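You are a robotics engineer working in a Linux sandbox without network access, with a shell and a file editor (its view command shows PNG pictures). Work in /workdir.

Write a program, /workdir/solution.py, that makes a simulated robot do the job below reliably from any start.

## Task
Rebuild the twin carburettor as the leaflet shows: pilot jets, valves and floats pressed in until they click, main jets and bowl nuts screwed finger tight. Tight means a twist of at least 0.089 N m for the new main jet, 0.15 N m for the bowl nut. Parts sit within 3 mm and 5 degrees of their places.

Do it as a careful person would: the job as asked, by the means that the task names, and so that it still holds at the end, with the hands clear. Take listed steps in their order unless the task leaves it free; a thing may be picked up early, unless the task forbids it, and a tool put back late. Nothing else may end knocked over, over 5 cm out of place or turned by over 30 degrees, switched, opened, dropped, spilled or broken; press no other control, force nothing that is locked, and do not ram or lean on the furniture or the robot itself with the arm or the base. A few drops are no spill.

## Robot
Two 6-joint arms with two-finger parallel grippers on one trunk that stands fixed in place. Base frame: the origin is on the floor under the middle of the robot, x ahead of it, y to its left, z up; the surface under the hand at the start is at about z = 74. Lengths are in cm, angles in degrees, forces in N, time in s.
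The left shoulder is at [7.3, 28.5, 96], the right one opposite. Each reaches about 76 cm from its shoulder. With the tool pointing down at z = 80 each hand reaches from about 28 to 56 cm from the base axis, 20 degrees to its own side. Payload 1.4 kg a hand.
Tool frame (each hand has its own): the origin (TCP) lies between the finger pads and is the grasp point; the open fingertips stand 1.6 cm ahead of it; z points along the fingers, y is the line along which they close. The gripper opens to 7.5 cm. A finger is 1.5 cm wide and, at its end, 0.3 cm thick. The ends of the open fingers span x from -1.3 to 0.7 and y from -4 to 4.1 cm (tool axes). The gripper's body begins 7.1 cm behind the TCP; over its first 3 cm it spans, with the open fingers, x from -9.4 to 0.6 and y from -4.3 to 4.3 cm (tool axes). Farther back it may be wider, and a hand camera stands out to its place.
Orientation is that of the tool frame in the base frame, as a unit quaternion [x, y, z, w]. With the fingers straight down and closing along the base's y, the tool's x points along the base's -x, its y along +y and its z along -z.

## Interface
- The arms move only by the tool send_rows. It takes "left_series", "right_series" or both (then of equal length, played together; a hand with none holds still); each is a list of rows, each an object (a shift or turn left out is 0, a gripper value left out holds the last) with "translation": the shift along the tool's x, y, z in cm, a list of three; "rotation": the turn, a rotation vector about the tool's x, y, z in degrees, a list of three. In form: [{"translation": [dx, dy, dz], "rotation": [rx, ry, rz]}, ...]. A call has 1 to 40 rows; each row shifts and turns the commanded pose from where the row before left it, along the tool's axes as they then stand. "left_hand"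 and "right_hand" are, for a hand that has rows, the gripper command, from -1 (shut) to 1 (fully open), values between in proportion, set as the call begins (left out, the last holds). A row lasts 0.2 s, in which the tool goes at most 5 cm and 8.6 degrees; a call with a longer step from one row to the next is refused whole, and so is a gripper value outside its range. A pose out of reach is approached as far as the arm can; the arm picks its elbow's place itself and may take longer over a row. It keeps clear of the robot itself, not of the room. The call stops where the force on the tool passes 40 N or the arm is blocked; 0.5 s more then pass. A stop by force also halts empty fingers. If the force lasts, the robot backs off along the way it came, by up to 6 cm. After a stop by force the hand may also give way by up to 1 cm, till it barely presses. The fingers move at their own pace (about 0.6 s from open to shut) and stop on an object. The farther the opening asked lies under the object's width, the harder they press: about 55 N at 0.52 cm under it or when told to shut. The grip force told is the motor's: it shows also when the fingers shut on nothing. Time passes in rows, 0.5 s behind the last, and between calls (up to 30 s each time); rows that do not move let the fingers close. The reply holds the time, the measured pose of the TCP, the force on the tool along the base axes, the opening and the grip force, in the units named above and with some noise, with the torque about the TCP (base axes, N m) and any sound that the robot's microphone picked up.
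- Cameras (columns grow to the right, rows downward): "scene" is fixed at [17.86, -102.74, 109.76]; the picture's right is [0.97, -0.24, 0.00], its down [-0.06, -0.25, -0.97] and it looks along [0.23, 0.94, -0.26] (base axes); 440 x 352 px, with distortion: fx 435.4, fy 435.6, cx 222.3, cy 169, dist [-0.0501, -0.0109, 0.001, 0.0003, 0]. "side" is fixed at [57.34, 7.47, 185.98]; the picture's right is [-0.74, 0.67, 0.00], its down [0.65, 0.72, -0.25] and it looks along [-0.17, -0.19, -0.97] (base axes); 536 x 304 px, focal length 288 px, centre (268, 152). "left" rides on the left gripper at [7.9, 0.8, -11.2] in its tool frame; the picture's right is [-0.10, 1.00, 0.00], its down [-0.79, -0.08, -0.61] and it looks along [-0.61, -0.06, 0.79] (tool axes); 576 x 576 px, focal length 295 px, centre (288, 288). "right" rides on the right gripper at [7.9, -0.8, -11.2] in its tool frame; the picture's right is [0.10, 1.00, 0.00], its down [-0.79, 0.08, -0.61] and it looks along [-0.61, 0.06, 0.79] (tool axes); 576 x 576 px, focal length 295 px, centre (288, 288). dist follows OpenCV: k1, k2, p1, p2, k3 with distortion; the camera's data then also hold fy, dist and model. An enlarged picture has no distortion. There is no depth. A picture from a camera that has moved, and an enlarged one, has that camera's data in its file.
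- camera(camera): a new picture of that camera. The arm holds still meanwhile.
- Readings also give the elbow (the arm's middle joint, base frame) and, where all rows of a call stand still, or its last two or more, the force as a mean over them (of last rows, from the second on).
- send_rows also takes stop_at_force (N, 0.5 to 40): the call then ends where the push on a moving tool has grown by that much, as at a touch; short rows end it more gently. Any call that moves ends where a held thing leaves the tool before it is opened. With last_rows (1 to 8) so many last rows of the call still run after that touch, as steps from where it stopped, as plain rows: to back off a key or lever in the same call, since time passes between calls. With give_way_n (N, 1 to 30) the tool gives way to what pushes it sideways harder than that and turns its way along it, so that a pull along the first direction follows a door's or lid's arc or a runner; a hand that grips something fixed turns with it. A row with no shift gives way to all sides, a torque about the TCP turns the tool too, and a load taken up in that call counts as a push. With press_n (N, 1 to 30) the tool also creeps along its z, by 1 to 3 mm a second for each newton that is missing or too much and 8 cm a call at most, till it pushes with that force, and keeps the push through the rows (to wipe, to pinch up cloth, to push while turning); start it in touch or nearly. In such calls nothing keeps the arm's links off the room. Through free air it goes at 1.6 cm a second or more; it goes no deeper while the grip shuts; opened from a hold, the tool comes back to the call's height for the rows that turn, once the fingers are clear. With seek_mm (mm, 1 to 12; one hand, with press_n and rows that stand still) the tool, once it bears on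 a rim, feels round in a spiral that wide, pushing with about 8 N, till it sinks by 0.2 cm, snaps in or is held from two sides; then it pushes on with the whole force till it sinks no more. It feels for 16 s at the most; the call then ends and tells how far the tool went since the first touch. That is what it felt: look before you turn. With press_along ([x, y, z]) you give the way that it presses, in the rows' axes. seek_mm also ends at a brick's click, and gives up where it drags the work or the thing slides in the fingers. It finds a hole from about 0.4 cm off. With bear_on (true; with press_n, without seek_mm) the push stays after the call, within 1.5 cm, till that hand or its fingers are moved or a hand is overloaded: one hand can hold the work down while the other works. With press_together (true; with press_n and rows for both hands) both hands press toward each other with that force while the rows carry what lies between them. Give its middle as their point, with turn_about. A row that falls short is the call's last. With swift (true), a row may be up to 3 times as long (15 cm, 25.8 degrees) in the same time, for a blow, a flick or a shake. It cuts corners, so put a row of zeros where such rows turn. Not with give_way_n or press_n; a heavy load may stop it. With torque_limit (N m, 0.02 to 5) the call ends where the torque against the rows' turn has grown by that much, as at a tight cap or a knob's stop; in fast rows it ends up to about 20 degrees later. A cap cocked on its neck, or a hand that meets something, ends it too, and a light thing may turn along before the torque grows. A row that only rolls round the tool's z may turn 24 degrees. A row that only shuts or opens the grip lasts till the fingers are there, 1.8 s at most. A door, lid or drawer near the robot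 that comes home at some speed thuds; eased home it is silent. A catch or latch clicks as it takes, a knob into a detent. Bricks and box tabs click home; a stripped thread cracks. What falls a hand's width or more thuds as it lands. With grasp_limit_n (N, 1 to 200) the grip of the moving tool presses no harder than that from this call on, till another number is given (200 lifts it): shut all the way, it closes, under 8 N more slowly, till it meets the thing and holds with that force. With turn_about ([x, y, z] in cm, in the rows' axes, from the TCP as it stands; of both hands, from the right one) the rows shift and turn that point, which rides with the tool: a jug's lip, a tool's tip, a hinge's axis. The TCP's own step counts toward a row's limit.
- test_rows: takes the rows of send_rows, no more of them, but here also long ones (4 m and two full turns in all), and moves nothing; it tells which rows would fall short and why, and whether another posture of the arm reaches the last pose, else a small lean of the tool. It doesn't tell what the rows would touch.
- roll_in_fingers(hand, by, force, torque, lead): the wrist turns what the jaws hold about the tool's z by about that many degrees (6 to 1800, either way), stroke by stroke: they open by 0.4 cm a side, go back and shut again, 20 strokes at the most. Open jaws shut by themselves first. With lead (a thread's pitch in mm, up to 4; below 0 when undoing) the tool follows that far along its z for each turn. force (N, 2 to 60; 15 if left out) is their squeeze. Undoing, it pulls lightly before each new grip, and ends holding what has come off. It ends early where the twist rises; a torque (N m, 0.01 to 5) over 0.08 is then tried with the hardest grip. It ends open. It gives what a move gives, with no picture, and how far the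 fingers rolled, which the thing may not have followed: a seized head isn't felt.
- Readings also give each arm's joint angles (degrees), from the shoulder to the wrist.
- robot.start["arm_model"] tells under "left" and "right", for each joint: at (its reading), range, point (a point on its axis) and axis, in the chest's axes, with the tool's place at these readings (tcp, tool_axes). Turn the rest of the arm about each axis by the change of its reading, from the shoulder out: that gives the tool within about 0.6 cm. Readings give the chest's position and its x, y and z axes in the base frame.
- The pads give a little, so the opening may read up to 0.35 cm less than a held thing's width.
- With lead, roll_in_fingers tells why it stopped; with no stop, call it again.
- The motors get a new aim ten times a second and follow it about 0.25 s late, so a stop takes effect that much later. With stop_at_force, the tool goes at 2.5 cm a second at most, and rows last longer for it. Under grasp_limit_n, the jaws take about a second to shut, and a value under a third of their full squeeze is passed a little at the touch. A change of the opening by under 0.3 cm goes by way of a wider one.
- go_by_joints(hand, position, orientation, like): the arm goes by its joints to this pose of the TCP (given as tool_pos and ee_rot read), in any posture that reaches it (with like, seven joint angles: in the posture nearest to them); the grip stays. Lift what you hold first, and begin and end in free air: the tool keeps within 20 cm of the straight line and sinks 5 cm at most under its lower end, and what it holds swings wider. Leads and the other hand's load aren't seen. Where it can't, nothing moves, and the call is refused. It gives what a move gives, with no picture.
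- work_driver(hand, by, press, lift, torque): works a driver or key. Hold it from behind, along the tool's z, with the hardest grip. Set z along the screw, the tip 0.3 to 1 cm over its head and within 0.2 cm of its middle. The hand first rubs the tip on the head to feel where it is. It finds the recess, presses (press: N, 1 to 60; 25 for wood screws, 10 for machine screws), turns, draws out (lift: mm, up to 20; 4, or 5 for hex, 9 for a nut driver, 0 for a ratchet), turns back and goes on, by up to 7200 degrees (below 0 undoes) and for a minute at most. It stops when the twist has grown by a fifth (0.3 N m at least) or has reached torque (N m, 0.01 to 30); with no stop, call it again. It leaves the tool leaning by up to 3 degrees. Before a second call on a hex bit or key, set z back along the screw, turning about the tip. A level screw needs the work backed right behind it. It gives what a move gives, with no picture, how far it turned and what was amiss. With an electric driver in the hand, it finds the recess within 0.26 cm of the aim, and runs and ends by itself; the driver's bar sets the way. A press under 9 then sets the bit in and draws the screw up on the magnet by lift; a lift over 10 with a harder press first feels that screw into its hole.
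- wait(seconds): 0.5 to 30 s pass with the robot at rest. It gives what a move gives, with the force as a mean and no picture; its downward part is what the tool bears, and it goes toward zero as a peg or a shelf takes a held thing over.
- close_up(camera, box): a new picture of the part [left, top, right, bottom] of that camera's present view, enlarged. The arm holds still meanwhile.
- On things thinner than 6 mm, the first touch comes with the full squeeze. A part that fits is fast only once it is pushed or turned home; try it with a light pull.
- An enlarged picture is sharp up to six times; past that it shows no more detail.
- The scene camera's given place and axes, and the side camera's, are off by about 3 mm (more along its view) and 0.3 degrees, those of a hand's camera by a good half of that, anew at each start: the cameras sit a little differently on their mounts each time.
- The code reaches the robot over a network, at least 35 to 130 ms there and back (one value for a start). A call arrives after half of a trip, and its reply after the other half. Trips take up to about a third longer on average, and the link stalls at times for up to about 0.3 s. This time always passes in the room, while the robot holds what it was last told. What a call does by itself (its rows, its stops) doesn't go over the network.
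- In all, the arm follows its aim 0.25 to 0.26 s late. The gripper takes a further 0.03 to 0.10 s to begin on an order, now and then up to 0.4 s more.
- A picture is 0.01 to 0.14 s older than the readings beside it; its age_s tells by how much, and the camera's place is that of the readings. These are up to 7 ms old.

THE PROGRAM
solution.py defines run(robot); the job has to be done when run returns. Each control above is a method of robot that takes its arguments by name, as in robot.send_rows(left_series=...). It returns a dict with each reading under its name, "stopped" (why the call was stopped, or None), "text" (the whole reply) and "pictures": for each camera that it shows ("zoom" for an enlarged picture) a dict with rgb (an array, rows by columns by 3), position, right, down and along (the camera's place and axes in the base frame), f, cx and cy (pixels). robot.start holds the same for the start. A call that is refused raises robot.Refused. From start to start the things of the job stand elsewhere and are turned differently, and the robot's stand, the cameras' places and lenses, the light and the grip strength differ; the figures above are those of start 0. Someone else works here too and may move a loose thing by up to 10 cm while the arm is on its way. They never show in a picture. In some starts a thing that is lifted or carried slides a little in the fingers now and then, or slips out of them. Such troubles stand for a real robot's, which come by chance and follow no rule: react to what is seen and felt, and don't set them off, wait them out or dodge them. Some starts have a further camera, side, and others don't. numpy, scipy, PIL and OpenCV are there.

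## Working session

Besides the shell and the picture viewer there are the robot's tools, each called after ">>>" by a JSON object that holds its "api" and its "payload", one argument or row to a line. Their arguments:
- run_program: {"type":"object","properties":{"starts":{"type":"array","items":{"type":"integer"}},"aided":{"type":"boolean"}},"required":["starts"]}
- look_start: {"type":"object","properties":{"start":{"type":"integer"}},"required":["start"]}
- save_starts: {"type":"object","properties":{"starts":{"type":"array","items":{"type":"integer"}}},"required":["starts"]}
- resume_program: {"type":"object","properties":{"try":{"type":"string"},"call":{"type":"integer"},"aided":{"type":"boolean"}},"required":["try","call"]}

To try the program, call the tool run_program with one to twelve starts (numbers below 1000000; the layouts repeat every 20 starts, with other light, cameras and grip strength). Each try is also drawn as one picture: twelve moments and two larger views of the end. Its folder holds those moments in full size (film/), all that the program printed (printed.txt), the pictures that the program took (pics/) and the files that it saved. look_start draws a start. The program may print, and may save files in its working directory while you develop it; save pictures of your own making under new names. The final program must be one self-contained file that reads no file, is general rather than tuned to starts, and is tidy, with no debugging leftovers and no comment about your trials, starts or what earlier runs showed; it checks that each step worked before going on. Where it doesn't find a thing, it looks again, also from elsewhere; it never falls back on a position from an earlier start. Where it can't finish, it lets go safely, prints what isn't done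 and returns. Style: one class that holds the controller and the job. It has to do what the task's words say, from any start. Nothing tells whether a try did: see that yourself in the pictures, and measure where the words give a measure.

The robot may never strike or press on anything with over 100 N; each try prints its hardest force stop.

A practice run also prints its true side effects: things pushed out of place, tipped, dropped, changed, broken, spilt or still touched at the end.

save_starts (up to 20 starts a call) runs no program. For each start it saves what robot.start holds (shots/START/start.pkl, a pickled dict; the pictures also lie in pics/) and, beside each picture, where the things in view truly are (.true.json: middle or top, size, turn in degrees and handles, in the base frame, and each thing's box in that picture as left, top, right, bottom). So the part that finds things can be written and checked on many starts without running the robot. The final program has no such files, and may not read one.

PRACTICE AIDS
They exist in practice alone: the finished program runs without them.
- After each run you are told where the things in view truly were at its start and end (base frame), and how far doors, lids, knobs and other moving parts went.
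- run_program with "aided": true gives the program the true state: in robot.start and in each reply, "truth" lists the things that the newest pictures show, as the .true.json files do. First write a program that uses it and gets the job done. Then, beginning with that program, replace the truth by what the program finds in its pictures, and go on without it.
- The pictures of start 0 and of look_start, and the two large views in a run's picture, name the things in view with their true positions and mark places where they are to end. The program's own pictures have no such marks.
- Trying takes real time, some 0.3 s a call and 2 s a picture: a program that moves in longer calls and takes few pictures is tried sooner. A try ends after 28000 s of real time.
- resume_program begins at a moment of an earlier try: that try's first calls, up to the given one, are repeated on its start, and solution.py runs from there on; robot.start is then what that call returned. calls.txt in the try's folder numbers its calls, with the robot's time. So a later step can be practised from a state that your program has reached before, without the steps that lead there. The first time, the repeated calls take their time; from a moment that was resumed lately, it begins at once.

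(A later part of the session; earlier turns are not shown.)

```bash
cd /workdir && cat src/a_geometry.py src/b_shapes.py src/c_vision.py
```

```text
"""Rebuilds the twin carburettor in the leaflet's order.

Lengths are in cm. Poses are 4 x 4 matrices. Angles are in degrees, except joint vectors (radians).
"""
import functools
import itertools
import math
from types import SimpleNamespace as Record

import cv2
import numpy as np
from scipy.fft import fft2, ifft2
from scipy.spatial.transform import Rotation

HANDS = ("left", "right")
BENCH = 74.0
UP = np.array([0.0, 0.0, 1.0])


# ---------------------------------------------------------------- poses

def shift(x=0.0, y=0.0, z=0.0):
    pose = np.eye(4)
    pose[:3, 3] = x, y, z
    return pose


def turn(axis, degrees):
    i, j = {"x": (1, 2), "y": (2, 0), "z": (0, 1)}[axis]
    c, s = math.cos(math.radians(degrees)), math.sin(math.radians(degrees))
    pose = np.eye(4)
    pose[i, i], pose[i, j], pose[j, i], pose[j, j] = c, -s, s, c
    return pose


def inverse(pose):
    back = np.eye(4)
    back[:3, :3] = pose[:3, :3].T
    back[:3, 3] = -pose[:3, 3] @ pose[:3, :3]
    return back


def apply(pose, points):
    return np.asarray(points, float) @ pose[:3, :3].T + pose[:3, 3]


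def length(vectors):
    return np.sqrt(np.sum(np.square(vectors), axis=-1))


def unit(vectors):
    return vectors / (length(vectors)[..., None] + 1e-12)


def wrap(degrees, period=360.0):
    return (degrees + period / 2) % period - period / 2


def heading(vector):
    return math.degrees(math.atan2(vector[1], vector[0]))


def angle(a, b):
    return math.degrees(math.acos(min(1.0, max(-1.0, float(unit(a) @ unit(b))))))


def nudged(pose, step):
    """The pose shifted by step[:3] and turned by the rotation vector step[3:], in its own axes."""
    change = shift(*step[:3])
    change[:3, :3] = cv2.Rodrigues(np.radians(np.asarray(step[3:], float)))[0]
    return pose @ change


def offset(origin, pose):
    """The step with which nudged() leads from origin to pose."""
    change = inverse(origin) @ pose
    return np.r_[change[:3, 3], Rotation.from_matrix(change[:3, :3]).as_rotvec(degrees=True)]


def alike(one, other, distance, degrees):
    step = offset(one, other)
    return length(step[:3]) < distance and length(step[3:]) < degrees


def blend(start, end, count):
    step = offset(start, end)
    return [nudged(start, step * (i + 1) / count) for i in range(count)]


def aimed(pose, axis):
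    """The pose turned the shortest way so that its z lies along axis."""
    local = unit(axis @ pose[:3, :3])
    return nudged(pose, np.r_[0, 0, 0, unit(np.cross(UP, local)) * angle(UP, local)])


# ---------------------------------------------------------------- arms

ARM_BASE = {"left": np.array([6.0, 30.0, 96.0]), "right": np.array([6.0, -30.0, 96.0])}
LINKS = [((0, 0, 0), "z"), ((2, 0, 0), "y"), ((0, 0, 26.4), "y"), ((24.5, 0, 6), "y"), ((7.4, 0, 0), "z"),
         ((0, 0, 0), "x")]
FLANGE = shift(16.635, 0, -4.4) @ turn("y", 90)
JOINT_RANGE = np.radians([[-148, 148], [-88, 118], [-72, 85], [-88, 88], [-88, 88], [-118, 118]])
JOINT_PLAY = np.array([-0.105, 0.02, 0, 0.15, 0.15, 0])
JOINT_STIFFNESS = np.array([80, 80, 80, 10, 10, 10])
JOINT_SAG = np.array([0, 0.04, 0.11, 0, 0.3, 0])


def joint_frames(hand, joints):
    pose, frames = shift(*ARM_BASE[hand]), []
    for (link, axis), value in zip(LINKS, np.degrees(joints)):
        step = turn(axis, value)
        step[:3, 3] = link
        pose = pose @ step
        frames.append(pose)
    return frames


def forward(hand, joints):
    return joint_frames(hand, joints)[-1] @ FLANGE


def backward(hand, tool):
    """Joint angles for a tool pose; beyond reach the elbow's angle lies outside its range."""
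    wrist = tool @ inverse(FLANGE)
    x, y, z = wrist[:3, 3] - ARM_BASE[hand]
    swing = math.atan2(y, x)
    axes = turn("z", -math.degrees(swing)) @ wrist
    slope = math.atan2(-axes[2, 0], axes[0, 0])
    out, up = math.hypot(x, y) - 2 - 7.4 * math.cos(slope), z + 7.4 * math.sin(slope)
    upper, lower = 26.4, math.hypot(24.5, 6)
    bend = math.acos(min(1.0, max(-1.0, (out ** 2 + up ** 2 - upper ** 2 - lower ** 2) / (2 * upper * lower))))
    shoulder = math.atan2(out, up) - math.atan2(lower * math.sin(bend), upper + lower * math.cos(bend))
    elbow = bend - math.atan2(24.5, 6)
    return np.array([swing, shoulder, elbow, slope - shoulder - elbow, math.asin(min(1.0, max(-1.0, axes[1, 0]))),
                     math.atan2(-axes[1, 2], axes[1, 1])])


def joint_margin(joints):
    return math.degrees(min((joints - JOINT_RANGE[:, 0]).min(), (JOINT_RANGE[:, 1] - joints).min()))


def load_torques(hand, joints, point, force):
    """The joint torques (N m) with which the hand exerts this force (N) at the point."""
    return np.array([frame[:3, "xyz".index(axis)] @ np.cross(point - frame[:3, 3], force) / 100
                     for frame, (_, axis) in zip(joint_frames(hand, joints), LINKS)])


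def weight_torques(joints):
    """Torques (N m) of the arm's own weight about the shoulder, the elbow and the first two wrist joints."""
    shoulder, forearm, slope = np.cumsum(joints[1:4])
    wrist = (1.05 + 0.69 * math.cos(joints[4])) * math.cos(slope)
    elbow = wrist + 4.95 * math.cos(forearm) + 1.21 * math.sin(forearm)
    return np.array([0, elbow + 8.5 * math.sin(shoulder), elbow, wrist,
                     -0.69 * math.sin(joints[4]) * math.sin(slope), 0])


def joint_errors(trim, joints, swing):
    """True minus read joint angles: each joint's offset and sag, and its play taken up by weight or the last swing."""
    torques = weight_torques(joints)
    return np.radians(trim[:6] + JOINT_SAG * torques + JOINT_PLAY * np.r_[swing, np.tanh(torques[1:] / 0.15)])


def stand_error(hand, trim):
    return nudged(shift(*ARM_BASE[hand]), trim[6:12]) @ shift(*-ARM_BASE[hand])


def true_tool(hand, trim, joints, swing):
    return stand_error(hand, trim) @ forward(hand, joints + joint_errors(trim, joints, swing))


def read_joints(hand, trim, tool, swing=0.0):
    """The joint readings at which the tool truly has this pose."""
    joints = backward(hand, inverse(stand_error(hand, trim)) @ tool)
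    return joints - joint_errors(trim, joints - np.radians(trim[:6]), swing)


def pointing(yaw, pitch):
    """Fingers down with the camera behind them, then raised forward by pitch and turned by yaw."""
    return turn("z", yaw) @ turn("y", 180 - pitch)


# ---------------------------------------------------------------- pictures

def camera_pose(picture):
    pose = shift(*picture["position"])
    axes = np.column_stack([picture["right"], picture["down"], picture["along"]])
    pose[:3, :3] = Rotation.from_matrix(axes).as_matrix()
    return pose


def project(view, points):
    local = (np.asarray(points, float) - view.pose[:3, 3]) @ view.pose[:3, :3]
    return view.centre + view.f * local[..., :2] / np.maximum(local[..., 2:], 0.5)


def cast(view, pixels, height):
    """Where the rays through these pixels meet the level plane at that height."""
    flat = (np.asarray(pixels, float) - view.centre) / view.f
    rays = flat @ view.pose[:3, :2].T + view.pose[:3, 2]
    return view.pose[:3, 3] + rays * (height - view.pose[2, 3]) / np.minimum(rays[..., 2:], -1e-3)


def from_above(view, image, height, corner, size, cell):
    """The image redrawn on a level grid at that height; columns run along x and rows along y."""
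    lens = np.array([[view.f, 0, view.centre[0]], [0, view.f, view.centre[1]], [0, 0, 1]])
    grid = np.array([[cell, 0, corner[0]], [0, cell, corner[1]], [0, 0, height], [0, 0, 1]])
    return cv2.warpPerspective(image, lens @ inverse(view.pose)[:3] @ grid, size,
                               flags=cv2.INTER_LINEAR | cv2.WARP_INVERSE_MAP)
from a_geometry import *


# ---------------------------------------------------------------- shapes

def circle(radius, z, count=32):
    angles = np.arange(count) * 2 * np.pi / count
    return np.column_stack([radius * np.cos(angles), radius * np.sin(angles), np.full(count, z)])


def hexagon(flats, z):
    return circle(flats / math.sqrt(3), z, 6)


def rounded(half_x, half_y, radius, z):
    corners = np.array([[1, 1, 0], [-1, 1, 0], [-1, -1, 0], [1, -1, 0]]) * [half_x - radius, half_y - radius, 0]
    if radius == 0:
        return corners + [0, 0, z]
    arc = circle(radius, z, 24)
    return np.vstack([corner + arc[np.arange(6 * i, 6 * i + 7) % 24] for i, corner in enumerate(corners)])


def loft(rings, at=np.eye(4), seen=True, solid=True):
    """A skin over a stack of level rings, outside upward and then down any bore."""
    return Record(rings=np.array(rings, float), at=at, seen=seen, solid=solid)


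def lathe(profile, at=np.eye(4), **kind):
    return loft([circle(radius, z) for radius, z in profile], at, **kind)


def block(xs, ys, zs, at=np.eye(4), radius=0, **kind):
    rings = [rounded((xs[1] - xs[0]) / 2, (ys[1] - ys[0]) / 2, radius, z) for z in zs]
    return loft(rings, at @ shift(sum(xs) / 2, sum(ys) / 2), **kind)


def loft_edges(piece):
    """Each edge's two ends and the normals of the two faces that meet in it."""
    rings, after = piece.rings, np.roll(piece.rings, -1, axis=1)
    faces = unit(np.cross(after[1:] - rings[:-1], rings[1:] - after[:-1]))
    cap = np.broadcast_to(UP, faces[:1].shape)
    bore = rings[-1, 0, 2] < rings[-2, 0, 2]
    inward = unit(np.cross(UP, after[-1:] - rings[-1:]))
    capped = np.concatenate([-cap, faces, inward if bore else cap])
    around = np.stack([rings, after, capped[:-1], capped[1:]], axis=2)
    upward = np.stack([rings[:-1], rings[1:], np.roll(faces, 1, axis=1), faces], axis=2)
    edges = np.concatenate([around, upward]).reshape(-1, 4, 3) @ piece.at[:3, :3].T
    edges[:, :2] += piece.at[:3, 3]
    return edges


def loft_solids(piece):
    """Convex solids, each as 26 planes (normal, -distance), that fill the loft's rising stretches."""
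    sides, solids = circle(1, 0, 24), []
    for low, high in zip(piece.rings[:-1], piece.rings[1:]):
        rise = high[0, 2] - low[0, 2]
        if rise > 0.1:
            near, far = (low @ sides.T).max(0), (high @ sides.T).max(0)
            lean = (far - near) / rise
            walls = np.column_stack([sides[:, :2], -lean, lean * low[0, 2] - near]) / np.hypot(1, lean)[:, None]
            planes = np.vstack([walls, [0, 0, -1, low[0, 2]], [0, 0, 1, -high[0, 2]]])
            solids.append((planes @ inverse(piece.at), apply(piece.at, np.vstack([low, high]))))
    return solids


def shape_from(edges, solids, spacing):
    """Edge samples for matching pictures, and convex solids for hiding and for clearance."""
    spans = length(edges[:, 1] - edges[:, 0])
    sharp = np.sum(edges[:, 2] * edges[:, 3], axis=1) < 0.9
    marks = np.arange(spacing / 2, spans.sum(), spacing)
    owner = np.searchsorted(np.cumsum(spans), marks)
    tangents = unit(edges[owner, 1] - edges[owner, 0])
    points = edges[owner, 1] - tangents * (np.cumsum(spans)[owner] - marks)[:, None]
    middles = np.array([(corners.min(0) + corners.max(0)) / 2 for _, corners in solids])
    return Record(points=points, tangents=tangents, faces=edges[owner, 2:], sharp=sharp[owner], spacing=spacing,
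                  planes=np.array([planes for planes, _ in solids], np.float32), middles=middles,
                  radii=np.array([length(corners - m).max() for (_, corners), m in zip(solids, middles)]),
                  hulls=[corners for _, corners in solids], corners=np.unique(np.round(edges[:, 0], 3), axis=0))


def make_shape(pieces, spacing):
    edges = np.concatenate([loft_edges(piece) for piece in pieces if piece.seen])
    return shape_from(edges, [solid for piece in pieces if piece.solid for solid in loft_solids(piece)], spacing)


def contour_of(shape):
    return Record(**{**vars(shape), "sharp": np.zeros(len(shape.points), bool)})


def thinned(points, cell):
    return points[np.unique(np.round(points / cell), axis=0, return_index=True)[1]]


def hidden(shape, pose, eye, points, margin=-0.03):
    """Which of the points the shape, grown by margin, hides from the eye."""
    back = inverse(pose)
    eye, points = apply(back, eye), apply(back, points)
    rays, to_middles = unit(points - eye), shape.middles - eye
    ray, solid = np.nonzero(np.sum(to_middles ** 2, axis=1) - (rays @ to_middles.T) ** 2
                            < (shape.radii + margin) ** 2)
    at_eye = (shape.planes @ np.r_[eye, 1].astype(np.float32) - np.float32(margin))[solid]
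    rate = (shape.planes[solid, :, :3] @ (points - eye).astype(np.float32)[ray, :, None])[..., 0] + np.float32(1e-9)
    crossing = -at_eye / rate
    enter, leave = np.where(rate < 0, crossing, 0).max(1), np.where(rate > 0, crossing, 1).min(1)
    return np.bincount(ray[enter < leave], minlength=len(points)) > 0


def clearance(shape, pose, points, limit=2.0):
    """The least distance from the points to the shape, at most limit; negative inside."""
    points = apply(inverse(pose), points)
    gaps = np.sum(points ** 2, axis=1)[:, None] + np.sum(shape.middles ** 2, axis=1) - 2 * points @ shape.middles.T
    point, solid = np.nonzero(gaps < (shape.radii + limit) ** 2)
    if len(point) == 0:
        return limit
    extended = np.column_stack([points, np.ones(len(points))]).astype(np.float32)
    return min(limit, float((shape.planes[solid] @ extended[point, :, None]).max(1).min()))
from b_shapes import *


# ---------------------------------------------------------------- matching shapes to pictures

def outline(shape, pose, view, screens=(), most=500):
    """The shape's edge samples that the view can see: points (own axes), pixels, image normals, length (cm)."""
    eye = view.pose[:3, 3]
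    facing = np.einsum("nfi,ni->nf", shape.faces, apply(inverse(pose), eye) - shape.points) > 0
    index = np.nonzero(np.where(shape.sharp, facing.any(1), facing[:, 0] != facing[:, 1]))[0]
    pixels = project(view, apply(pose, shape.points[index]))
    index = index[((pixels > 4) & (pixels < np.array(view.rgb.shape[1::-1]) - 5)).all(1)]
    stride = max(1, math.ceil(len(index) / most))
    index = index[::stride]
    for screen in [(shape, pose, -0.03), *screens]:
        index = index[~hidden(screen[0], screen[1], eye, apply(pose, shape.points[index]), screen[2])]
    points = shape.points[index]
    pixels = project(view, apply(pose, points))
    along = unit(project(view, apply(pose, points + 0.01 * shape.tangents[index])) - pixels)
    return Record(points=points, pixels=pixels, normals=along[:, ::-1] * [1, -1],
                  length=len(index) * stride * shape.spacing)


def smoothed(view, level):
    """The picture with evened-out contrast, halved in size level times."""
    if level not in view.cache:
        view.cache[level] = cv2.pyrDown(smoothed(view, level - 1)) if level else cv2.GaussianBlur(
            np.log(np.arange(256, dtype=np.float32) + 40)[view.rgb], (0, 0), 0.8)
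    return view.cache[level]


def edges_across(view, seen, reach):
    """Offsets (pixels) and strengths (0 to 1) of the picture's edges along each normal of an outline."""
    level = min(3, max(0, math.ceil(math.log2(reach / 8))))
    scale, count = 2 ** level, math.ceil(reach / 2 ** level) + 2
    steps = np.arange(-count, count + 1)
    spots = (seen.pixels / scale)[:, None] + steps[:, None] * seen.normals[:, None]
    along = (seen.normals[:, ::-1] * [1, -1])[:, None]
    lines = [cv2.remap(smoothed(view, level), (spots + k * along).astype(np.float32), None, cv2.INTER_LINEAR,
                       borderMode=cv2.BORDER_REPLICATE) for k in (-1.5, 0, 1.5)]
    profile = sum(lines) / 3
    slope, sideways = length(profile[:, 2:] - profile[:, :-2]) / 2, length(lines[2] - lines[0])[:, 2:-2] / 3
    before, middle, after = slope[:, :-2], slope[:, 1:-1], slope[:, 2:]
    peak = (middle > before) & (middle >= after) & (sideways < 0.6 * middle)
    fine = 0.5 * (after - before) / np.maximum(2 * middle - before - after, 1e-6)
    return (steps[2:-2] + np.where(peak, fine, 0)) * scale, peak * middle ** 2 / (middle ** 2 + 0.025 ** 2)


def fit(shape, pose, views, spread, reaches, screens=(), prior=None, slack=0.0):
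    """Moves the pose until the shape's edges lie on the pictures' edges.

    spread: how far (cm, degrees, own axes) it may be from prior. reaches: how far (cm) to look, round by round.
    slack: how far (cm) each view's own aim may be off. Gives the pose, the share of the outline that lies on
    edges, the outline's length and the pose's uncertainty.
    """
    prior = pose if prior is None else prior
    stiffness = 1 / np.square(np.r_[spread, np.full(2 * len(views), slack)] + 1e-4)
    aims = np.zeros(2 * len(views))
    result = Record(pose=pose, share=0.0, length=0.0, sigma=np.array(spread, float))
    for reach in reaches:
        terms = []
        for i, view in enumerate(views):
            seen = outline(shape, pose, view, [*screens, *view.screens])
            if len(seen.points) < 8:
                continue
            to_camera = inverse(view.pose) @ pose
            local = apply(to_camera, seen.points)
            zoom = view.f / np.median(local[:, 2])
            pull = np.column_stack([seen.normals, -np.sum(seen.normals * local[:, :2], axis=1) / local[:, 2]])
            pull = (pull * view.f / local[:, 2:]) @ to_camera[:3, :3]
            rates = np.zeros((len(pull), len(stiffness)))
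            rates[:, :3], rates[:, 3:6] = pull, np.radians(np.cross(seen.points, pull))
            rates[:, 6 + 2 * i:8 + 2 * i] = seen.normals * zoom
            seen.pixels += aims[2 * i:2 * i + 2] * zoom
            width = max(2.5, reach * zoom)
            terms.append((rates, *edges_across(view, seen, width), width, seen.length))
        if not terms:
            return result
        state, step = np.r_[offset(prior, pose), aims], np.zeros(len(stiffness))
        for narrow in (0.6, 0.5, 0.4, 0.3, 0.3):
            matrix, vector, on_edges = np.diag(stiffness), -stiffness * state, 0.0
            for rates, offsets, strengths, width, span in terms:
                sigma = max(1.0, narrow * width)
                weights = strengths * np.exp(-0.5 * ((offsets - (rates @ step)[:, None]) / sigma) ** 2)
                best = np.arange(len(weights)), weights.argmax(1)
                weighted = rates.T * weights[best] * min(1.0, 60 / len(rates)) / sigma ** 2
                matrix, vector = matrix + weighted @ rates, vector + weighted @ offsets[best]
                on_edges += span * weights[best].mean()
            step = np.linalg.solve(matrix, vector)
        pose, aims = nudged(pose, step[:6]), aims + step[6:]
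        total = sum(term[4] for term in terms)
        result = Record(pose=pose, share=on_edges / total, length=total / len(terms),
                        sigma=np.sqrt(np.diag(np.linalg.inv(matrix)))[:6])
    return result


def edge_directions(image):
    """Per pixel the edge's direction as a complex number of doubled angle, fading where there is none."""
    across, down = (cv2.Sobel(image, cv2.CV_32F, *order, scale=1 / 8) for order in ((1, 0), (0, 1)))
    xx, yy, xy = ((a * b) @ np.ones(3, np.float32) for a, b in ((across, across), (down, down), (across, down)))
    return (np.dstack([xx - yy, 2 * xy]) / (xx + yy + np.float32(0.04 ** 2))[..., None]).view(np.complex64)[..., 0]


def agreement(shape, pose, view, radius, cell, screens):
    """The outline, with how well its directions agree with the picture's when it is slid across it.

    It is slid by up to radius (cm) in steps of about cell (cm), which are scale pixels long.
    """
    seen = outline(shape, pose, view, [*screens, *view.screens], most=160)
    if len(seen.points) < 8:
        return None
    zoom = view.f / apply(inverse(view.pose), pose[:3, 3])[2]
    level = min(3, max(0, round(math.log2(cell * zoom))))
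    seen.scale = 2 ** level
    seen.steps = min(60, math.ceil(radius * zoom / seen.scale))
    if (level, "directions") not in view.cache:
        view.cache[level, "directions"] = np.pad(edge_directions(smoothed(view, level)), 61)
    windows = np.lib.stride_tricks.sliding_window_view(view.cache[level, "directions"], (2 * seen.steps + 1,) * 2)
    columns, rows = np.round(seen.pixels / seen.scale).astype(int).T + 61 - seen.steps
    wanted = ((seen.normals @ [1, -1j]) ** 2).astype(np.complex64)
    seen.scores = np.tensordot(wanted, windows[rows, columns], 1).real / len(rows)
    return seen


def slid(shape, pose, view, radius, screens):
    """The pose, moved by up to radius (cm) at about its height to where it suits the view best, after its score."""
    seen = agreement(shape, pose, view, radius, shape.spacing, screens)
    if seen is None:
        return 0.0, pose
    pixels = (np.array(cv2.minMaxLoc(seen.scores)[3]) - seen.steps) * seen.scale
    ray = apply(pose, seen.points.mean(0)) - view.pose[:3, 3]
    move = view.pose[:3, :2] @ pixels * (ray @ view.pose[:3, 2]) / view.f
    move -= ray * (move * [1, 1, 40] @ ray) / (ray * [1, 1, 40] @ ray)
    return seen.scores.max() * math.sqrt(seen.length), shift(*move) @ pose


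def match(shape, poses, view, radius, spread, screens):
    """The best fit within radius (cm) of any of the poses; the first is the expected one and is favoured."""
    if view is None:
        return Record(pose=poses[0], share=0.0, length=0.0)
    first, *rest = (slid(shape, pose, view, radius, screens) for pose in poses)
    fits = [fit(shape, start, [view], spread, np.array([5, 3, 2, 1, 0.5]) * shape.spacing, screens)
            for _, start in [first, *sorted(rest, key=lambda item: -item[0])[:2]]]
    return max(fits, key=lambda found: found.share * math.sqrt(found.length) * (1.06 if found is fits[0] else 1))
```

```bash
cd /workdir && cat src/d_things.py src/g_planning.py
```

```text
from c_vision import *


# ---------------------------------------------------------------- the things of the job

RIM = 10.8
RACK = 3.4
CHAMBERS = (shift(-5.5, 0, RIM), shift(5.5, 0, RIM))
SIDES = (-1, 1)


def frame_pieces(low, high, at=np.eye(4)):
    """The rounded frame that a chamber's wall and a gasket have in common."""
    pieces = [loft([rounded(3.3, 4.2, 0.91, low), rounded(3.3, 4.2, 0.91, high), rounded(2.6, 3.5, 0.53, high),
                    rounded(2.6, 3.5, 0.53, low)], at, solid=False)]
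    for half in (at, at @ turn("z", 180)):
        pieces += [block((2.6, 3.3), (-3.5, 3.5), (low, high), half, seen=False),
                   block((-2.6, 2.6), (3.5, 4.2), (low, high), half, seen=False)]
    return pieces


def ear_pieces(height):
    return [lathe([(0.65, 0), (0.65, height), (0.31, height), (0.31, 0)], shift(0, 4.65 * side)) for side in SIDES]


def chamber_pieces(at):
    pieces = frame_pieces(-0.8, 0, at) + [
        lathe([(0.635, -0.8), (0.635, 1.55), (0.585, 1.6), (0.505, 1.6), (0.395, 1.5)], at),
        lathe([(0.525, -0.8), (0.525, 0.6), (0.375, 0.6), (0.255, 0.5)], at @ shift(0, -1.8)),
        lathe([(0.685, -0.8), (0.685, 0), (0.525, 0), (0.415, -0.1)], at @ shift(0, 1.7)),
        block((-3.2, 3.2), (-4.1, 4.1), (-1.2, -0.8), at, 0.9, seen=False)]
    for side in SIDES:
        dowel, fork = at @ shift(0, 4.65 * side), at @ shift(0.95 * side, 3)
        pieces += [lathe([(0.65, -0.78), (0.65, -0.05), (0.6, 0), (0.25, 0), (0.25, 0.945), (0.1, 1.1)], dowel),
                   block((-0.2, 0.2), (-0.375, 0.375), (-0.8, 0.98), fork),
                   block((-0.2, 0.2), (-0.375, -0.335), (0.98, 1.5), fork),
                   block((-0.2, 0.2), (0.335, 0.375), (0.98, 1.5), fork)]
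    return pieces


def body_pieces():
    pieces = [block((-11.2, 11.2), (-7, 5.4), (0, 1.2)), block((-9, 9), (-4.5, 3), (4.5, 8), seen=False)]
    for side in SIDES:
        pieces += [lathe([(4.5, 1.2), (4.5, 2.5), (3, 4.2), (3.2, 9.6)], shift(5.5 * side), seen=False),
                   lathe([(2.5, -5.3), (3, 5.4)], shift(5.5 * side, 0, 6.5) @ turn("x", -90), seen=False)]
    return pieces


def float_pieces():
    rings = [rounded(0.66 - inset, 2.38 - inset, 0.51 - inset, z)
             for inset, z in ((0.175, 0), (0, 0.175), (0, 2.195), (0.175, 2.37))]
    return [loft(rings, shift(1.695 * side, -0.26)) for side in SIDES] + [
        block((-1.19, 1.19), (1.22, 2.07), (1.85, 2.07)), block((-0.6, 0.6), (2.07, 3.21), (1.87, 2.07)),
        lathe([(0.12, -1.18), (0.12, 1.18)], shift(0, 3, 1.98) @ turn("y", 90))]


def bowl_pieces():
    return ear_pieces(0.4) + [
        loft([rounded(3.3, 4.2, 0.91, 0), rounded(3.3, 4.2, 0.91, 0.4), rounded(2.8, 3.7, 0.65, 0.4),
              *(rounded(2.8 - inset, 3.7 - inset, 0.65 - inset, z)
                for inset, z in ((0, 2.8), (0.04, 2.93), (0.13, 3.04), (0.28, 3.1)))]),
        lathe([(1.31, 3.1), (1.31, 3.5), (1.02, 3.5), (0.93, 3.41)]),
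        block((-0.08, 0.08), (1.3, 3.05), (3.1, 3.3)), block((-0.08, 0.08), (-3.05, -1.3), (3.1, 3.3))]


def tray_pieces():
    return [block((-10, 10), (-12, 12), (0, 0.8)), block((-9, 9), (-11.2, -8.4), (0.8, 3.4)),
            lathe([(0.55, 0.8), (0.55, 2.1), (0.45, 2.2)], shift(5, -3.8)),
            *(block((0.8, 9.2), (y - 0.4, y + 0.4), (0.8, 1.8)) for y in (3.1, 8.5)),
            *(lathe([(radius, 3.39), (radius, 3.4)], shift(x, -9.8))
              for x, radius in ((-6.6, 0.41), (2.2, 0.27), (6.6, 0.42)))]


def finger_pieces(opening, levels):
    """levels: each a z of the tool with the finger's back and front edge and its inner and outer face there."""
    return [loft([rounded((front - back) / 2, (outer - inner) / 2, 0, z)
                  + [(front + back) / 2, side * (opening + inner + outer) / 2, 0]
                  for z, back, front, inner, outer in levels]) for side in SIDES]


def hand_shape(opening):
    """The space that the gripper, the wrist and the camera take up."""
    reach = max(4.4, opening / 2 + 2.5)
    fingers = finger_pieces(opening, ((-6.2, -9.4, 0.7, 0.3, 2.4), (-5.1, -9.4, 0.7, 0.25, 2.4),
                                      (-3.5, -5.5, 0.7, 0.18, 1.5), (-2, -3.85, 0.7, 0.1, 1.0),
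                                      (-0.42, -2.22, 0.7, 0.02, 0.62), (1.1, -0.8, 0.7, 0, 0.36),
                                      (1.6, -0.38, 0.63, 0, 0.27)))
    shape = make_shape(fingers + [
        block((-9.4, 0.7), (-reach, reach), (-8.3, -6.2)), lathe([(3, -20), (3, -8.3)], shift(-4.4)),
        block((-1.5, 8.5), (-1, 1), (-13, -12)), block((8.3, 10.5), (-2, 2), (-13.8, -11.4))], 0.15)
    tip = shape.points[:, 2] > -0.4
    shape.cloud = np.vstack([shape.corners[shape.corners[:, 2] > -7], shape.corners[shape.corners[:, 0] > 8],
                             shape.points[tip], thinned(shape.points[~tip], 2.2)])
    return shape


def fingertips(opening):
    shape = make_shape(finger_pieces(opening, ((-2, -3.85, 0.7, 0.2, 0.94), (-0.42, -2.22, 0.7, 0.02, 0.51),
                                               (1.4, -0.45, 0.7, -0.01, 0.19), (1.6, -0.1, 0.55, 0.03, 0.19))), 0.04)
    tip = shape.points[:, 2] > -0.3
    shape.points, shape.tangents, shape.faces = shape.points[tip], shape.tangents[tip], shape.faces[tip]
    return contour_of(shape)


def make_kind(name, pieces, spacing, **traits):
    """A kind of thing, with its origin at its foot. The traits of a part are:

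    seat: its place in a chamber. period: the turn after which it looks the same (0 if round).
    holds: where the pads may take it, each with the turn of the hand and the width there.
    makeshifts: heights and widths of further holds that only serve to move it about.
    squeeze: the grip (N). release: how far the fingers may open in the chamber.
    pins: the points that have to meet the chamber's holes, dowels or forks. entry: how far over its seat they first do.
    sink: how far it has to go on from there to count as entered. outlook: how wide a picture shows its seat's setting.
    push: the most that may be needed to click it in (N). twist: the torque that screws it tight, with a margin (N m).
    thread: how far over its seat the thread begins.
    lying: the height of its foot and its lean when it is on its side. hole: its place in a board's rack.
    """
    shape = make_shape(pieces, spacing)
    low, high = shape.corners.min(0), shape.corners.max(0)
    cloud = np.vstack([thinned(shape.corners, 2 * spacing), thinned(shape.points[shape.sharp], 4 * spacing)])
    usual = {"seat": None, "period": 0, "makeshifts": [], "squeeze": 30, "release": 0.8, "pins": [(0, 0, 0)],
             "sink": 0.4, "outlook": 8, "push": 0, "twist": 0, "thread": 0, "lying": None, "hole": None}
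    return Record(name=name, pieces=pieces, shape=shape, contour=contour_of(shape), cloud=cloud,
                  middle=(low + high) / 2, height=high[2], size=length(high - low), **{**usual, **traits})


TUBE = make_kind("emulsion tube", [lathe([
    (0.26, 0), (0.375, 0.12), (0.375, 2.3), (0.55, 2.3), (0.55, 2.44), (0.52, 2.47), (0.55, 2.5), (0.55, 3.155),
    (0.52, 3.2), (0.375, 3.2), (0.275, 3.1)])], 0.04,
    seat=shift(0, 0, -0.7), holds=[((0, 0, 2.75), 0, 1.1)], makeshifts=[(0.4, 0.75), (1.4, 0.75), (3.2, 1.1)],
    release=0.3, entry=2.3, lying=(0.37, 85.6), hole=(-6.6, -9.8, RACK))
PILOT = make_kind("pilot jet", [lathe([
    (0.14, 0), (0.24, 0.1), (0.24, 1.2), (0.382, 1.2), (0.422, 1.24), (0.422, 2.155), (0.382, 2.2), (0.075, 2.2),
    (0.075, 2.19)]), lathe([(0.26, 0.89), (0.26, 1.05)])], 0.04,
    seat=shift(0, -1.8, -0.6), holds=[((0, 0, 1.78), 0, 0.84)], makeshifts=[(0.4, 0.5), (2.15, 0.84)],
    release=0.3, entry=1.2, push=16, lying=(0.42, 90), hole=(2.2, -9.8, RACK))
VALVE = make_kind("float valve", [lathe([
    (0.28, 0), (0.4, 0.12), (0.4, 0.78), (0.46, 0.78), (0.5, 0.82), (0.5, 1.54), (0.46, 1.58), (0.16, 1.58),
    (0.16, 1.68), (0.1, 1.74)]), lathe([(0.415, 0.36), (0.415, 0.56)])], 0.04,
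    seat=shift(0, 1.7, -0.78), holds=[((0, 0, 1.48), 0, 1.0)], makeshifts=[(0.12, 0.82), (1.15, 1.0), (1.65, 1.0)],
    release=0.1, entry=0.78, sink=-0.1, push=22, lying=(0.5, 90), hole=(6.6, -9.8, RACK))
MAIN = make_kind("main jet", [
    lathe([(0.17, 0), (0.25, 0.08), (0.25, 0.6)]), lathe([(0.08, 1.49), (0.08, 1.5)]),
    loft([hexagon(0.78, 0.6), hexagon(0.9, 0.66), hexagon(0.9, 1.44), hexagon(0.78, 1.5)])], 0.04,
    seat=shift(0, 0, 1.9), period=60, holds=[((0, 0, 1.12), 0, 0.9)], makeshifts=[(0.1, 0.5), (1.5, 0.9)],
    entry=0.6, sink=0.2, twist=0.18, thread=0.24, lying=(0.45, 90), hole=(-2.2, -9.8, RACK))
FLOAT = make_kind(
    "float", float_pieces(), 0.1, seat=shift(0, 0, -0.75), period=360,
    holds=[((0, 1.0, 1.4), 90 * side, 4.7) for side in SIDES], pins=[(0.95 * side, 3, 1.98) for side in SIDES],
    entry=0.75, sink=0.2, outlook=14, push=13)
GASKET = make_kind(
    "gasket", frame_pieces(0, 0.2) + ear_pieces(0.2), 0.1, seat=shift(), period=180, holds=[((0, 0, 0.15), 90, 6.6)],
    squeeze=6, pins=[(0, 4.65 * side, 0) for side in SIDES], entry=1.65, sink=1.25, outlook=16)
BOWL = make_kind(
    "bowl", bowl_pieces(), 0.12, seat=shift(0, 0, 0.2), period=180, holds=[((0, 0, 1.8), 90, 5.6)],
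    pins=[(0, 4.65 * side, 0) for side in SIDES], entry=1.45, sink=1.0, outlook=40)
NUT = make_kind("bowl nut", [
    lathe([(0.85, 0), (0.9, 0.05), (0.9, 2.77), (1.25, 2.77), (1.25, 2.89), (1.21, 2.93)]),
    lathe([(0.74, 0), (0.74, 0.01)]), loft([hexagon(1.7, 2.93), hexagon(1.7, 3.86), hexagon(1.58, 3.93)])], 0.06,
    seat=shift(0, 0, 0.93), period=60, holds=[((0, 0, 3.45), 0, 1.7)], makeshifts=[(0.6, 1.8), (1.6, 1.8)],
    entry=2.77, outlook=16, twist=0.3, thread=0.46, lying=(0.89, 82.7))
LEAFLET_ORDER = (TUBE, PILOT, VALVE, MAIN, FLOAT, GASKET, BOWL, NUT)

CHAMBER_PIECES = [piece for at in CHAMBERS for piece in chamber_pieces(at)]
CHAMBER_PAIR = make_shape(CHAMBER_PIECES, 0.08)
CARB = make_kind("carburettor", CHAMBER_PIECES + body_pieces(), 0.1, period=360)
TRAY = make_kind("parts board", tray_pieces(), 0.3, period=360)
LEAFLET = make_kind("leaflet", [block((0, 0.2), (-21, 21), (0, 30), shift(0, 0, 0.2) @ turn("y", 30))], 0.3, period=360)
STAND = make_kind("robot's stand", [block((-12, 16), (-43, 43), (83, 89))], 0.5)


def lies(kind, pose):
    return kind.lying is not None and abs(pose[2, 2]) < 0.7


def on_its_side(kind):
    return shift(-kind.height / 2, 0, kind.lying[0]) @ turn("y", kind.lying[1])


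def squared(kind, pose):
    """The pose of a part that lies, rolled so that its x points down: the fingers will roll it as they need."""
    return pose @ turn("z", heading(-pose[2, :2])) if lies(kind, pose) else pose


def looks(kind, pose):
    """The edges to look for: on a turned part that lies, the shine runs lengthwise and drowns the creases."""
    return kind.contour if lies(kind, pose) else kind.shape


@functools.lru_cache(maxsize=2)
def assembly(seated):
    """The chambers with their large parts, given as pairs of a name and a chamber."""
    return make_shape(CHAMBER_PIECES + [
        loft(piece.rings, CHAMBERS[chamber] @ kind.seat @ piece.at, piece.seen, piece.solid)
        for kind in LEAFLET_ORDER for chamber in (0, 1) if (kind.name, chamber) in seated for piece in kind.pieces], 0.08)
from f_finding import *


# ---------------------------------------------------------------- planning

PAD = np.array([0.2, 0.0, 1.28])
TIP = np.array([[-0.38, 0.0, 1.6], [0.63, 0.0, 1.6]])
EYE = np.array([7.9, 0.0, -11.2])


def room(scene, tool, opening):
    """The least distance between the hand and the scene, bench included."""
    hand = hand_shape(round(opening, 1))
    points = apply(tool, hand.cloud)
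    lowest = points[:, 2].min()
    return min(lowest - BENCH, clearance(scene, np.eye(4), points),
               clearance(hand, tool, scene.cloud[scene.cloud[:, 2] > lowest - 1.5], 1.5))


def raised(pose, height):
    return shift(0, 0, height) @ pose


def within_reach(hand, tool):
    """The joint angles for this pose, held a little inside their ranges."""
    return np.clip(backward(hand, tool), JOINT_RANGE[:, 0] + 0.1, JOINT_RANGE[:, 1] - 0.1)


def strain(arm, tool, lift):
    """How awkward it is for the arm to stand at this pose and lift (cm) over it; infinite out of reach."""
    if length(tool[:3, 3] - ARM_BASE[arm.hand]) > 72:
        return math.inf
    margin = math.inf
    for pose in (raised(tool, lift), tool):
        joints = read_joints(arm.hand, arm.trim, pose)
        margin = min(margin, joint_margin(joints), (math.degrees(joints[2]) + 72) / 2.5)
        if margin < 2:
            return math.inf
    return 8 / min(margin, 16) + 2 * max(0.0, abs(joints[4]) - 0.7)


def hold_pose(hold, yaw, pitch):
    """The tool in the part's axes."""
    return turn("z", yaw) @ shift(*hold[0]) @ pointing(hold[1], pitch) @ shift(*-PAD)


@functools.lru_cache(maxsize=None)
def grips_for(name):
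    """The ways in which the fingers can hold a part without touching the rest of it."""
    kind = next(kind for kind in LEAFLET_ORDER if kind.name == name)
    holds = [(hold, 0) for hold in kind.holds] + [(((0, 0, z), 0, width), 2.5) for z, width in kind.makeshifts]
    grips = [Record(tool=hold_pose(hold, 0, pitch), width=hold[2], cost=cost) for hold, cost in holds
             for pitch in range(-180, 180, 5) if pitch % 10 == 0 or 30 < abs(pitch) < 150]
    return [grip for grip in grips if clearance(hand_shape(round(grip.width + 0.1, 1)), grip.tool, kind.shape.points) > 0]


def make_station(arms, things, kind, pose, grips, **traits):
    """A place where a part is taken or left, with the ways in which each hand may reach it with each grip.

    traits: how high the hand comes and leaves over it (lift), how much wider than the part the fingers are there
    (spare), and the least room that they may have.
    """
    ways, yaws = {}, range(0, 360, 180 if lies(kind, pose) else kind.period or 10)
    floor = apply(pose, kind.shape.corners)[:, 2].min() if lies(kind, pose) else 0
    for (number, grip), yaw in itertools.product(enumerate(grips), yaws):
        tool = pose @ turn("z", yaw) @ grip.tool
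        lean = math.degrees(math.atan2(-tool[2, 0], -tool[2, 2]))
        for arm in arms if -58 < lean < 73 else ():
            tool = raised(tool, max(0.0, floor + 0.12 - apply(tool, TIP)[:, 2].min()))
            ways.setdefault((arm.hand, number), []).append(
                Record(arm=arm, tool=tool, width=grip.width, cost=grip.cost + ((lean - 8) / 22) ** 2, strain=None, room=None))
    return Record(kind=kind, pose=pose, ways=ways, scene=surroundings(things, pose[:3, 3], 22), **traits)


def present_grip(held):
    return held and [Record(tool=inverse(held.grip), width=held.width, cost=0)]


def rest_station(arms, things, kind, pose, held=None):
    return make_station(arms, things, kind, pose, present_grip(held) or grips_for(kind.name),
                        lift=2.5 if kind.lying else 3.2, spare=0.3 if kind.lying else 0.6, least=-0.15)


def seat_station(arms, things, kind, pose, held=None):
    grips = present_grip(held) or [grip for grip in grips_for(kind.name) if grip.cost == 0]
    return make_station(arms, things, kind, pose, grips, spare=0.0, least=-0.3 if held else -0.1,
                        lift=max(kind.entry + 1.2, (3 if kind.lying else 4.1) - kind.seat[2, 3]))


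def best_way(station, key):
    """The cheapest of a station's ways for one hand and grip; strain and room are counted in as they are needed."""
    while True:
        way = min(station.ways.get(key, ()), key=lambda way: way.cost, default=Record(cost=math.inf))
        if way.cost == math.inf or way.room is not None:
            return way
        if way.strain is None:
            plumb = abs(way.tool[:2, 2] @ unit(way.tool[:2, 3] - ARM_BASE[key[0]][:2])) < 0.1
            way.strain = strain(way.arm, way.tool, station.lift) + 0.6 * plumb
            way.cost += way.strain
            continue
        above = raised(way.tool, station.lift)
        way.room = room(station.scene, way.tool, way.width + station.spare)
        if way.room > station.least:
            way.room = min(way.room, room(station.scene, above, way.width + station.spare))
        blind = hidden(station.scene, np.eye(4), apply(above, EYE), apply(way.tool, [PAD]))[0]
        way.cost += 0.8 / (way.room - station.least + 0.05) + 8 * blind if way.room > station.least else math.inf


def free_opening(station, way):
    """The widest opening at which the fingers keep about as clear of other things as of the part."""
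    least = min(0.0, way.room) - 0.02
    spares = (spare for spare in (1.4, 1.1, 0.8, 0.55) if room(station.scene, way.tool, way.width + 1.6 * spare) > least)
    return min(7.5, way.width + next(spares, station.spare))


def best_carry(start, end, limit):
    """The cheapest grip, if under the limit, with which one hand takes a part at one station to the other."""
    def bound(key):
        return sum(min(way.cost for way in station.ways[key]) for station in (start, end))

    best = None
    for key in sorted(sorted(start.ways.keys() & end.ways.keys()), key=bound):
        if bound(key) < limit:
            take = best_way(start, key)
            if take.cost < limit and take.cost + (leave := best_way(end, key)).cost < limit:
                limit = take.cost + leave.cost
                best = Record(cost=limit, hand=key[0], start=start, end=end, take=take, leave=leave)
    return best


def free_poses(kind, things, lying):
    """Poses on, beside or between the boards in which the part can be set down clear of all else."""
    boards = [thing.pose for thing in things if thing.kind is TRAY]
    spots = [apply(board, (side * x, y, 0)) for board in boards for side in SIDES
             for x, y in ((4.4, -9.6), (13.5, -9), (13.5, -2), (2, -4.5), (5, -0.5), (5, 6))]
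    spots += [share * apply(boards[0], (0, y, 0)) + (1 - share) * apply(boards[-1], (0, y, 0))
              for share in (0.4, 0.5, 0.6) for y in (-9, -3) if len(boards) > 1]
    turns = [turn("z", yaw) for yaw in range(0, kind.period or 1, 30 if kind.period < 360 else 45)]
    turns += [turn("z", yaw) @ on_its_side(kind) for yaw in range(0, 360, 45) if lying and kind.lying]
    poses = []
    for spot in spots:
        floor, scene = floor_at(things, spot), surroundings(things, spot, 12)
        for pose in (shift(*spot[:2], floor) @ one for one in turns):
            cloud = apply(pose, kind.cloud)
            cloud[:, 2] = np.maximum(cloud[:, 2], floor + 0.7)
            if clearance(scene, np.eye(4), cloud) > 0.6 and (floor < BENCH + 1 or kind.lying and not lies(kind, pose)):
                poses.append(pose)
    return poses


def best_chain(arms, things, part, seat, relays):
    """The cheapest carries that bring a part to its seat; at a relay between two it is set down and taken anew."""
    kind, toll = part.kind, 12
    start, end = rest_station(arms, things, kind, part.pose), seat_station(arms, things, kind, seat)
    best, chains, stops = Record(cost=150, carries=[]), [Record(cost=0, carries=[], end=start)], None
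    for done in range(relays + 1):
        for chain in chains:
            if carry := best_carry(chain.end, end, best.cost - chain.cost):
                best = Record(cost=chain.cost + carry.cost, carries=chain.carries + [carry])
        if best.cost < (done + 2) * toll or done == relays:
            break
        stops = stops or [rest_station(arms, things, kind, pose) for pose in free_poses(kind, things, part.pose[2, 2] < 0.7)]
        starts, chains = sorted(chains, key=lambda chain: chain.cost)[:40], []
        for stop in stops:
            limit, cheapest = best.cost - 3, []
            for chain in starts:
                if carry := best_carry(chain.end, stop, limit - chain.cost - toll):
                    limit = chain.cost + toll + carry.cost
                    cheapest = [Record(cost=limit, carries=chain.carries + [carry], end=stop)]
            chains += cheapest
    return best


def best_refuge(arm, things):
    """The station and the way by which a hand most easily gets rid of what it holds."""
    part, options = arm.held, []
    for pose in free_poses(part.kind, things, True):
        station = rest_station([arm], things, part.kind, pose, part)
        options.append((station, best_way(station, (arm.hand, 0))))
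    if all(way.cost == math.inf for _, way in options):
        raise RuntimeError(f"there is no place for the {part.kind.name}")
    return min(options, key=lambda option: option[1].cost)


def best_vantage(arms, things, point, turned):
    """A hand and a pose from which its camera sees the point from near by, turned about that much to one side."""
    scene, options = surroundings(things, point, 30), []
    for arm, yaw, pitch, back in itertools.product(arms, range(-75, 76, 15), (0, 15, 30, 45), (5, 9, 14)):
        tool = shift(*point) @ pointing(heading(point - ARM_BASE[arm.hand]) + yaw, pitch) @ shift(-2, 0, -back)
        options.append((strain(arm, tool, 0) + abs(yaw - turned) / 20 + abs(pitch - 15) / 15 + back / 4, arm.hand, tool))
    for cost, hand, tool in sorted(options, key=lambda option: option[0]):
        if cost < math.inf and room(scene, tool, 3) > 1.4 and not hidden(scene, np.eye(4), apply(tool, EYE), [point])[0]:
            return Record(hand=hand, tool=tool)
    return None


def route(arm, goal, things, opening):
    """Tool poses that lead to the goal, as low as the things on the way allow."""
    start = arm.tool
    scene = surroundings(things, (start[:3, 3] + goal[:3, 3]) / 2, length(start[:3, 3] - goal[:3, 3]) / 2 + 25)
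    best = -math.inf, None
    for height in (0, 84, 89, 93, 97, 101, 105):
        knots = [within_reach(arm.hand, raised(end, height - end[2, 3])) for end in (start, goal) if end[2, 3] < height]
        knots = [backward(arm.hand, start), *knots, backward(arm.hand, goal)]
        poses = [forward(arm.hand, joints) for a, b in zip(knots, knots[1:])
                 for joints in np.linspace(a, b, 2 + int(np.max(np.degrees(abs(b - a)) / [4, 5, 5, 7, 7, 8])))[1:]]
        worst = 0.0
        for pose in poses[:-1]:
            gap = room(scene, pose, opening)
            if arm.held:
                load = apply(pose @ arm.held.grip, arm.held.kind.cloud[::3])
                gap = min(gap, clearance(scene, np.eye(4), load), load[:, 2].min() - BENCH)
            worst = min(worst, gap - min(1.4, *(0.3 * length(pose[:3, 3] - end[:3, 3]) for end in (start, goal))))
            if worst <= best[0]:
                break
        else:
            best = worst, poses
        if worst == 0:
            break
    return best[1]


def spun(pose, about, degrees):
    """The pose turned about the vertical through the origin of about."""
    return shift(*about[:3, 3]) @ turn("z", degrees) @ shift(*-about[:3, 3]) @ pose


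def spin_range(arm, tool, about, way, scene, opening):
    """How far (degrees) the tool can be spun that way round."""
    least = min(0.0, room(scene, tool, opening) - 0.1)
    for degrees in range(5, 200, 5):
        pose = spun(tool, about, way * degrees)
        if strain(arm, pose, 0.5) > 2.2 or degrees % 15 == 0 and room(scene, pose, opening) < least:
            return degrees - 5
    return degrees


def best_strokes(arms, things, kind, pose):
    """The hand and the pose from which it can give a screwed part its longest strokes."""
    scene, best = surroundings(things, pose[:3, 3], 25), Record(worth=-math.inf, hand=None)
    for arm, pitch in itertools.product(arms, range(0, 55, 5)):
        outward = heading(pose[:3, 3] - ARM_BASE[arm.hand]) - heading(pose[:3, 0])
        tool = pose @ hold_pose(kind.holds[0], outward, pitch)
        if strain(arm, tool, 2) < 2.2 and room(scene, tool, kind.holds[0][2] + 1.4) > -0.05:
            back, forth = (spin_range(arm, tool, pose, way, scene, kind.holds[0][2] + 1.4) for way in (1, -1))
            worth = min(back + forth, (back + forth) // 60 * 60 + 15, 195) - 1.5 * pitch
            if back + forth >= 60 and worth > best.worth:
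                best = Record(worth=worth, hand=arm.hand, tool=spun(tool, pose, back - (back + outward) % 60),
                              span=back + forth, pitch=pitch)
    return best
```

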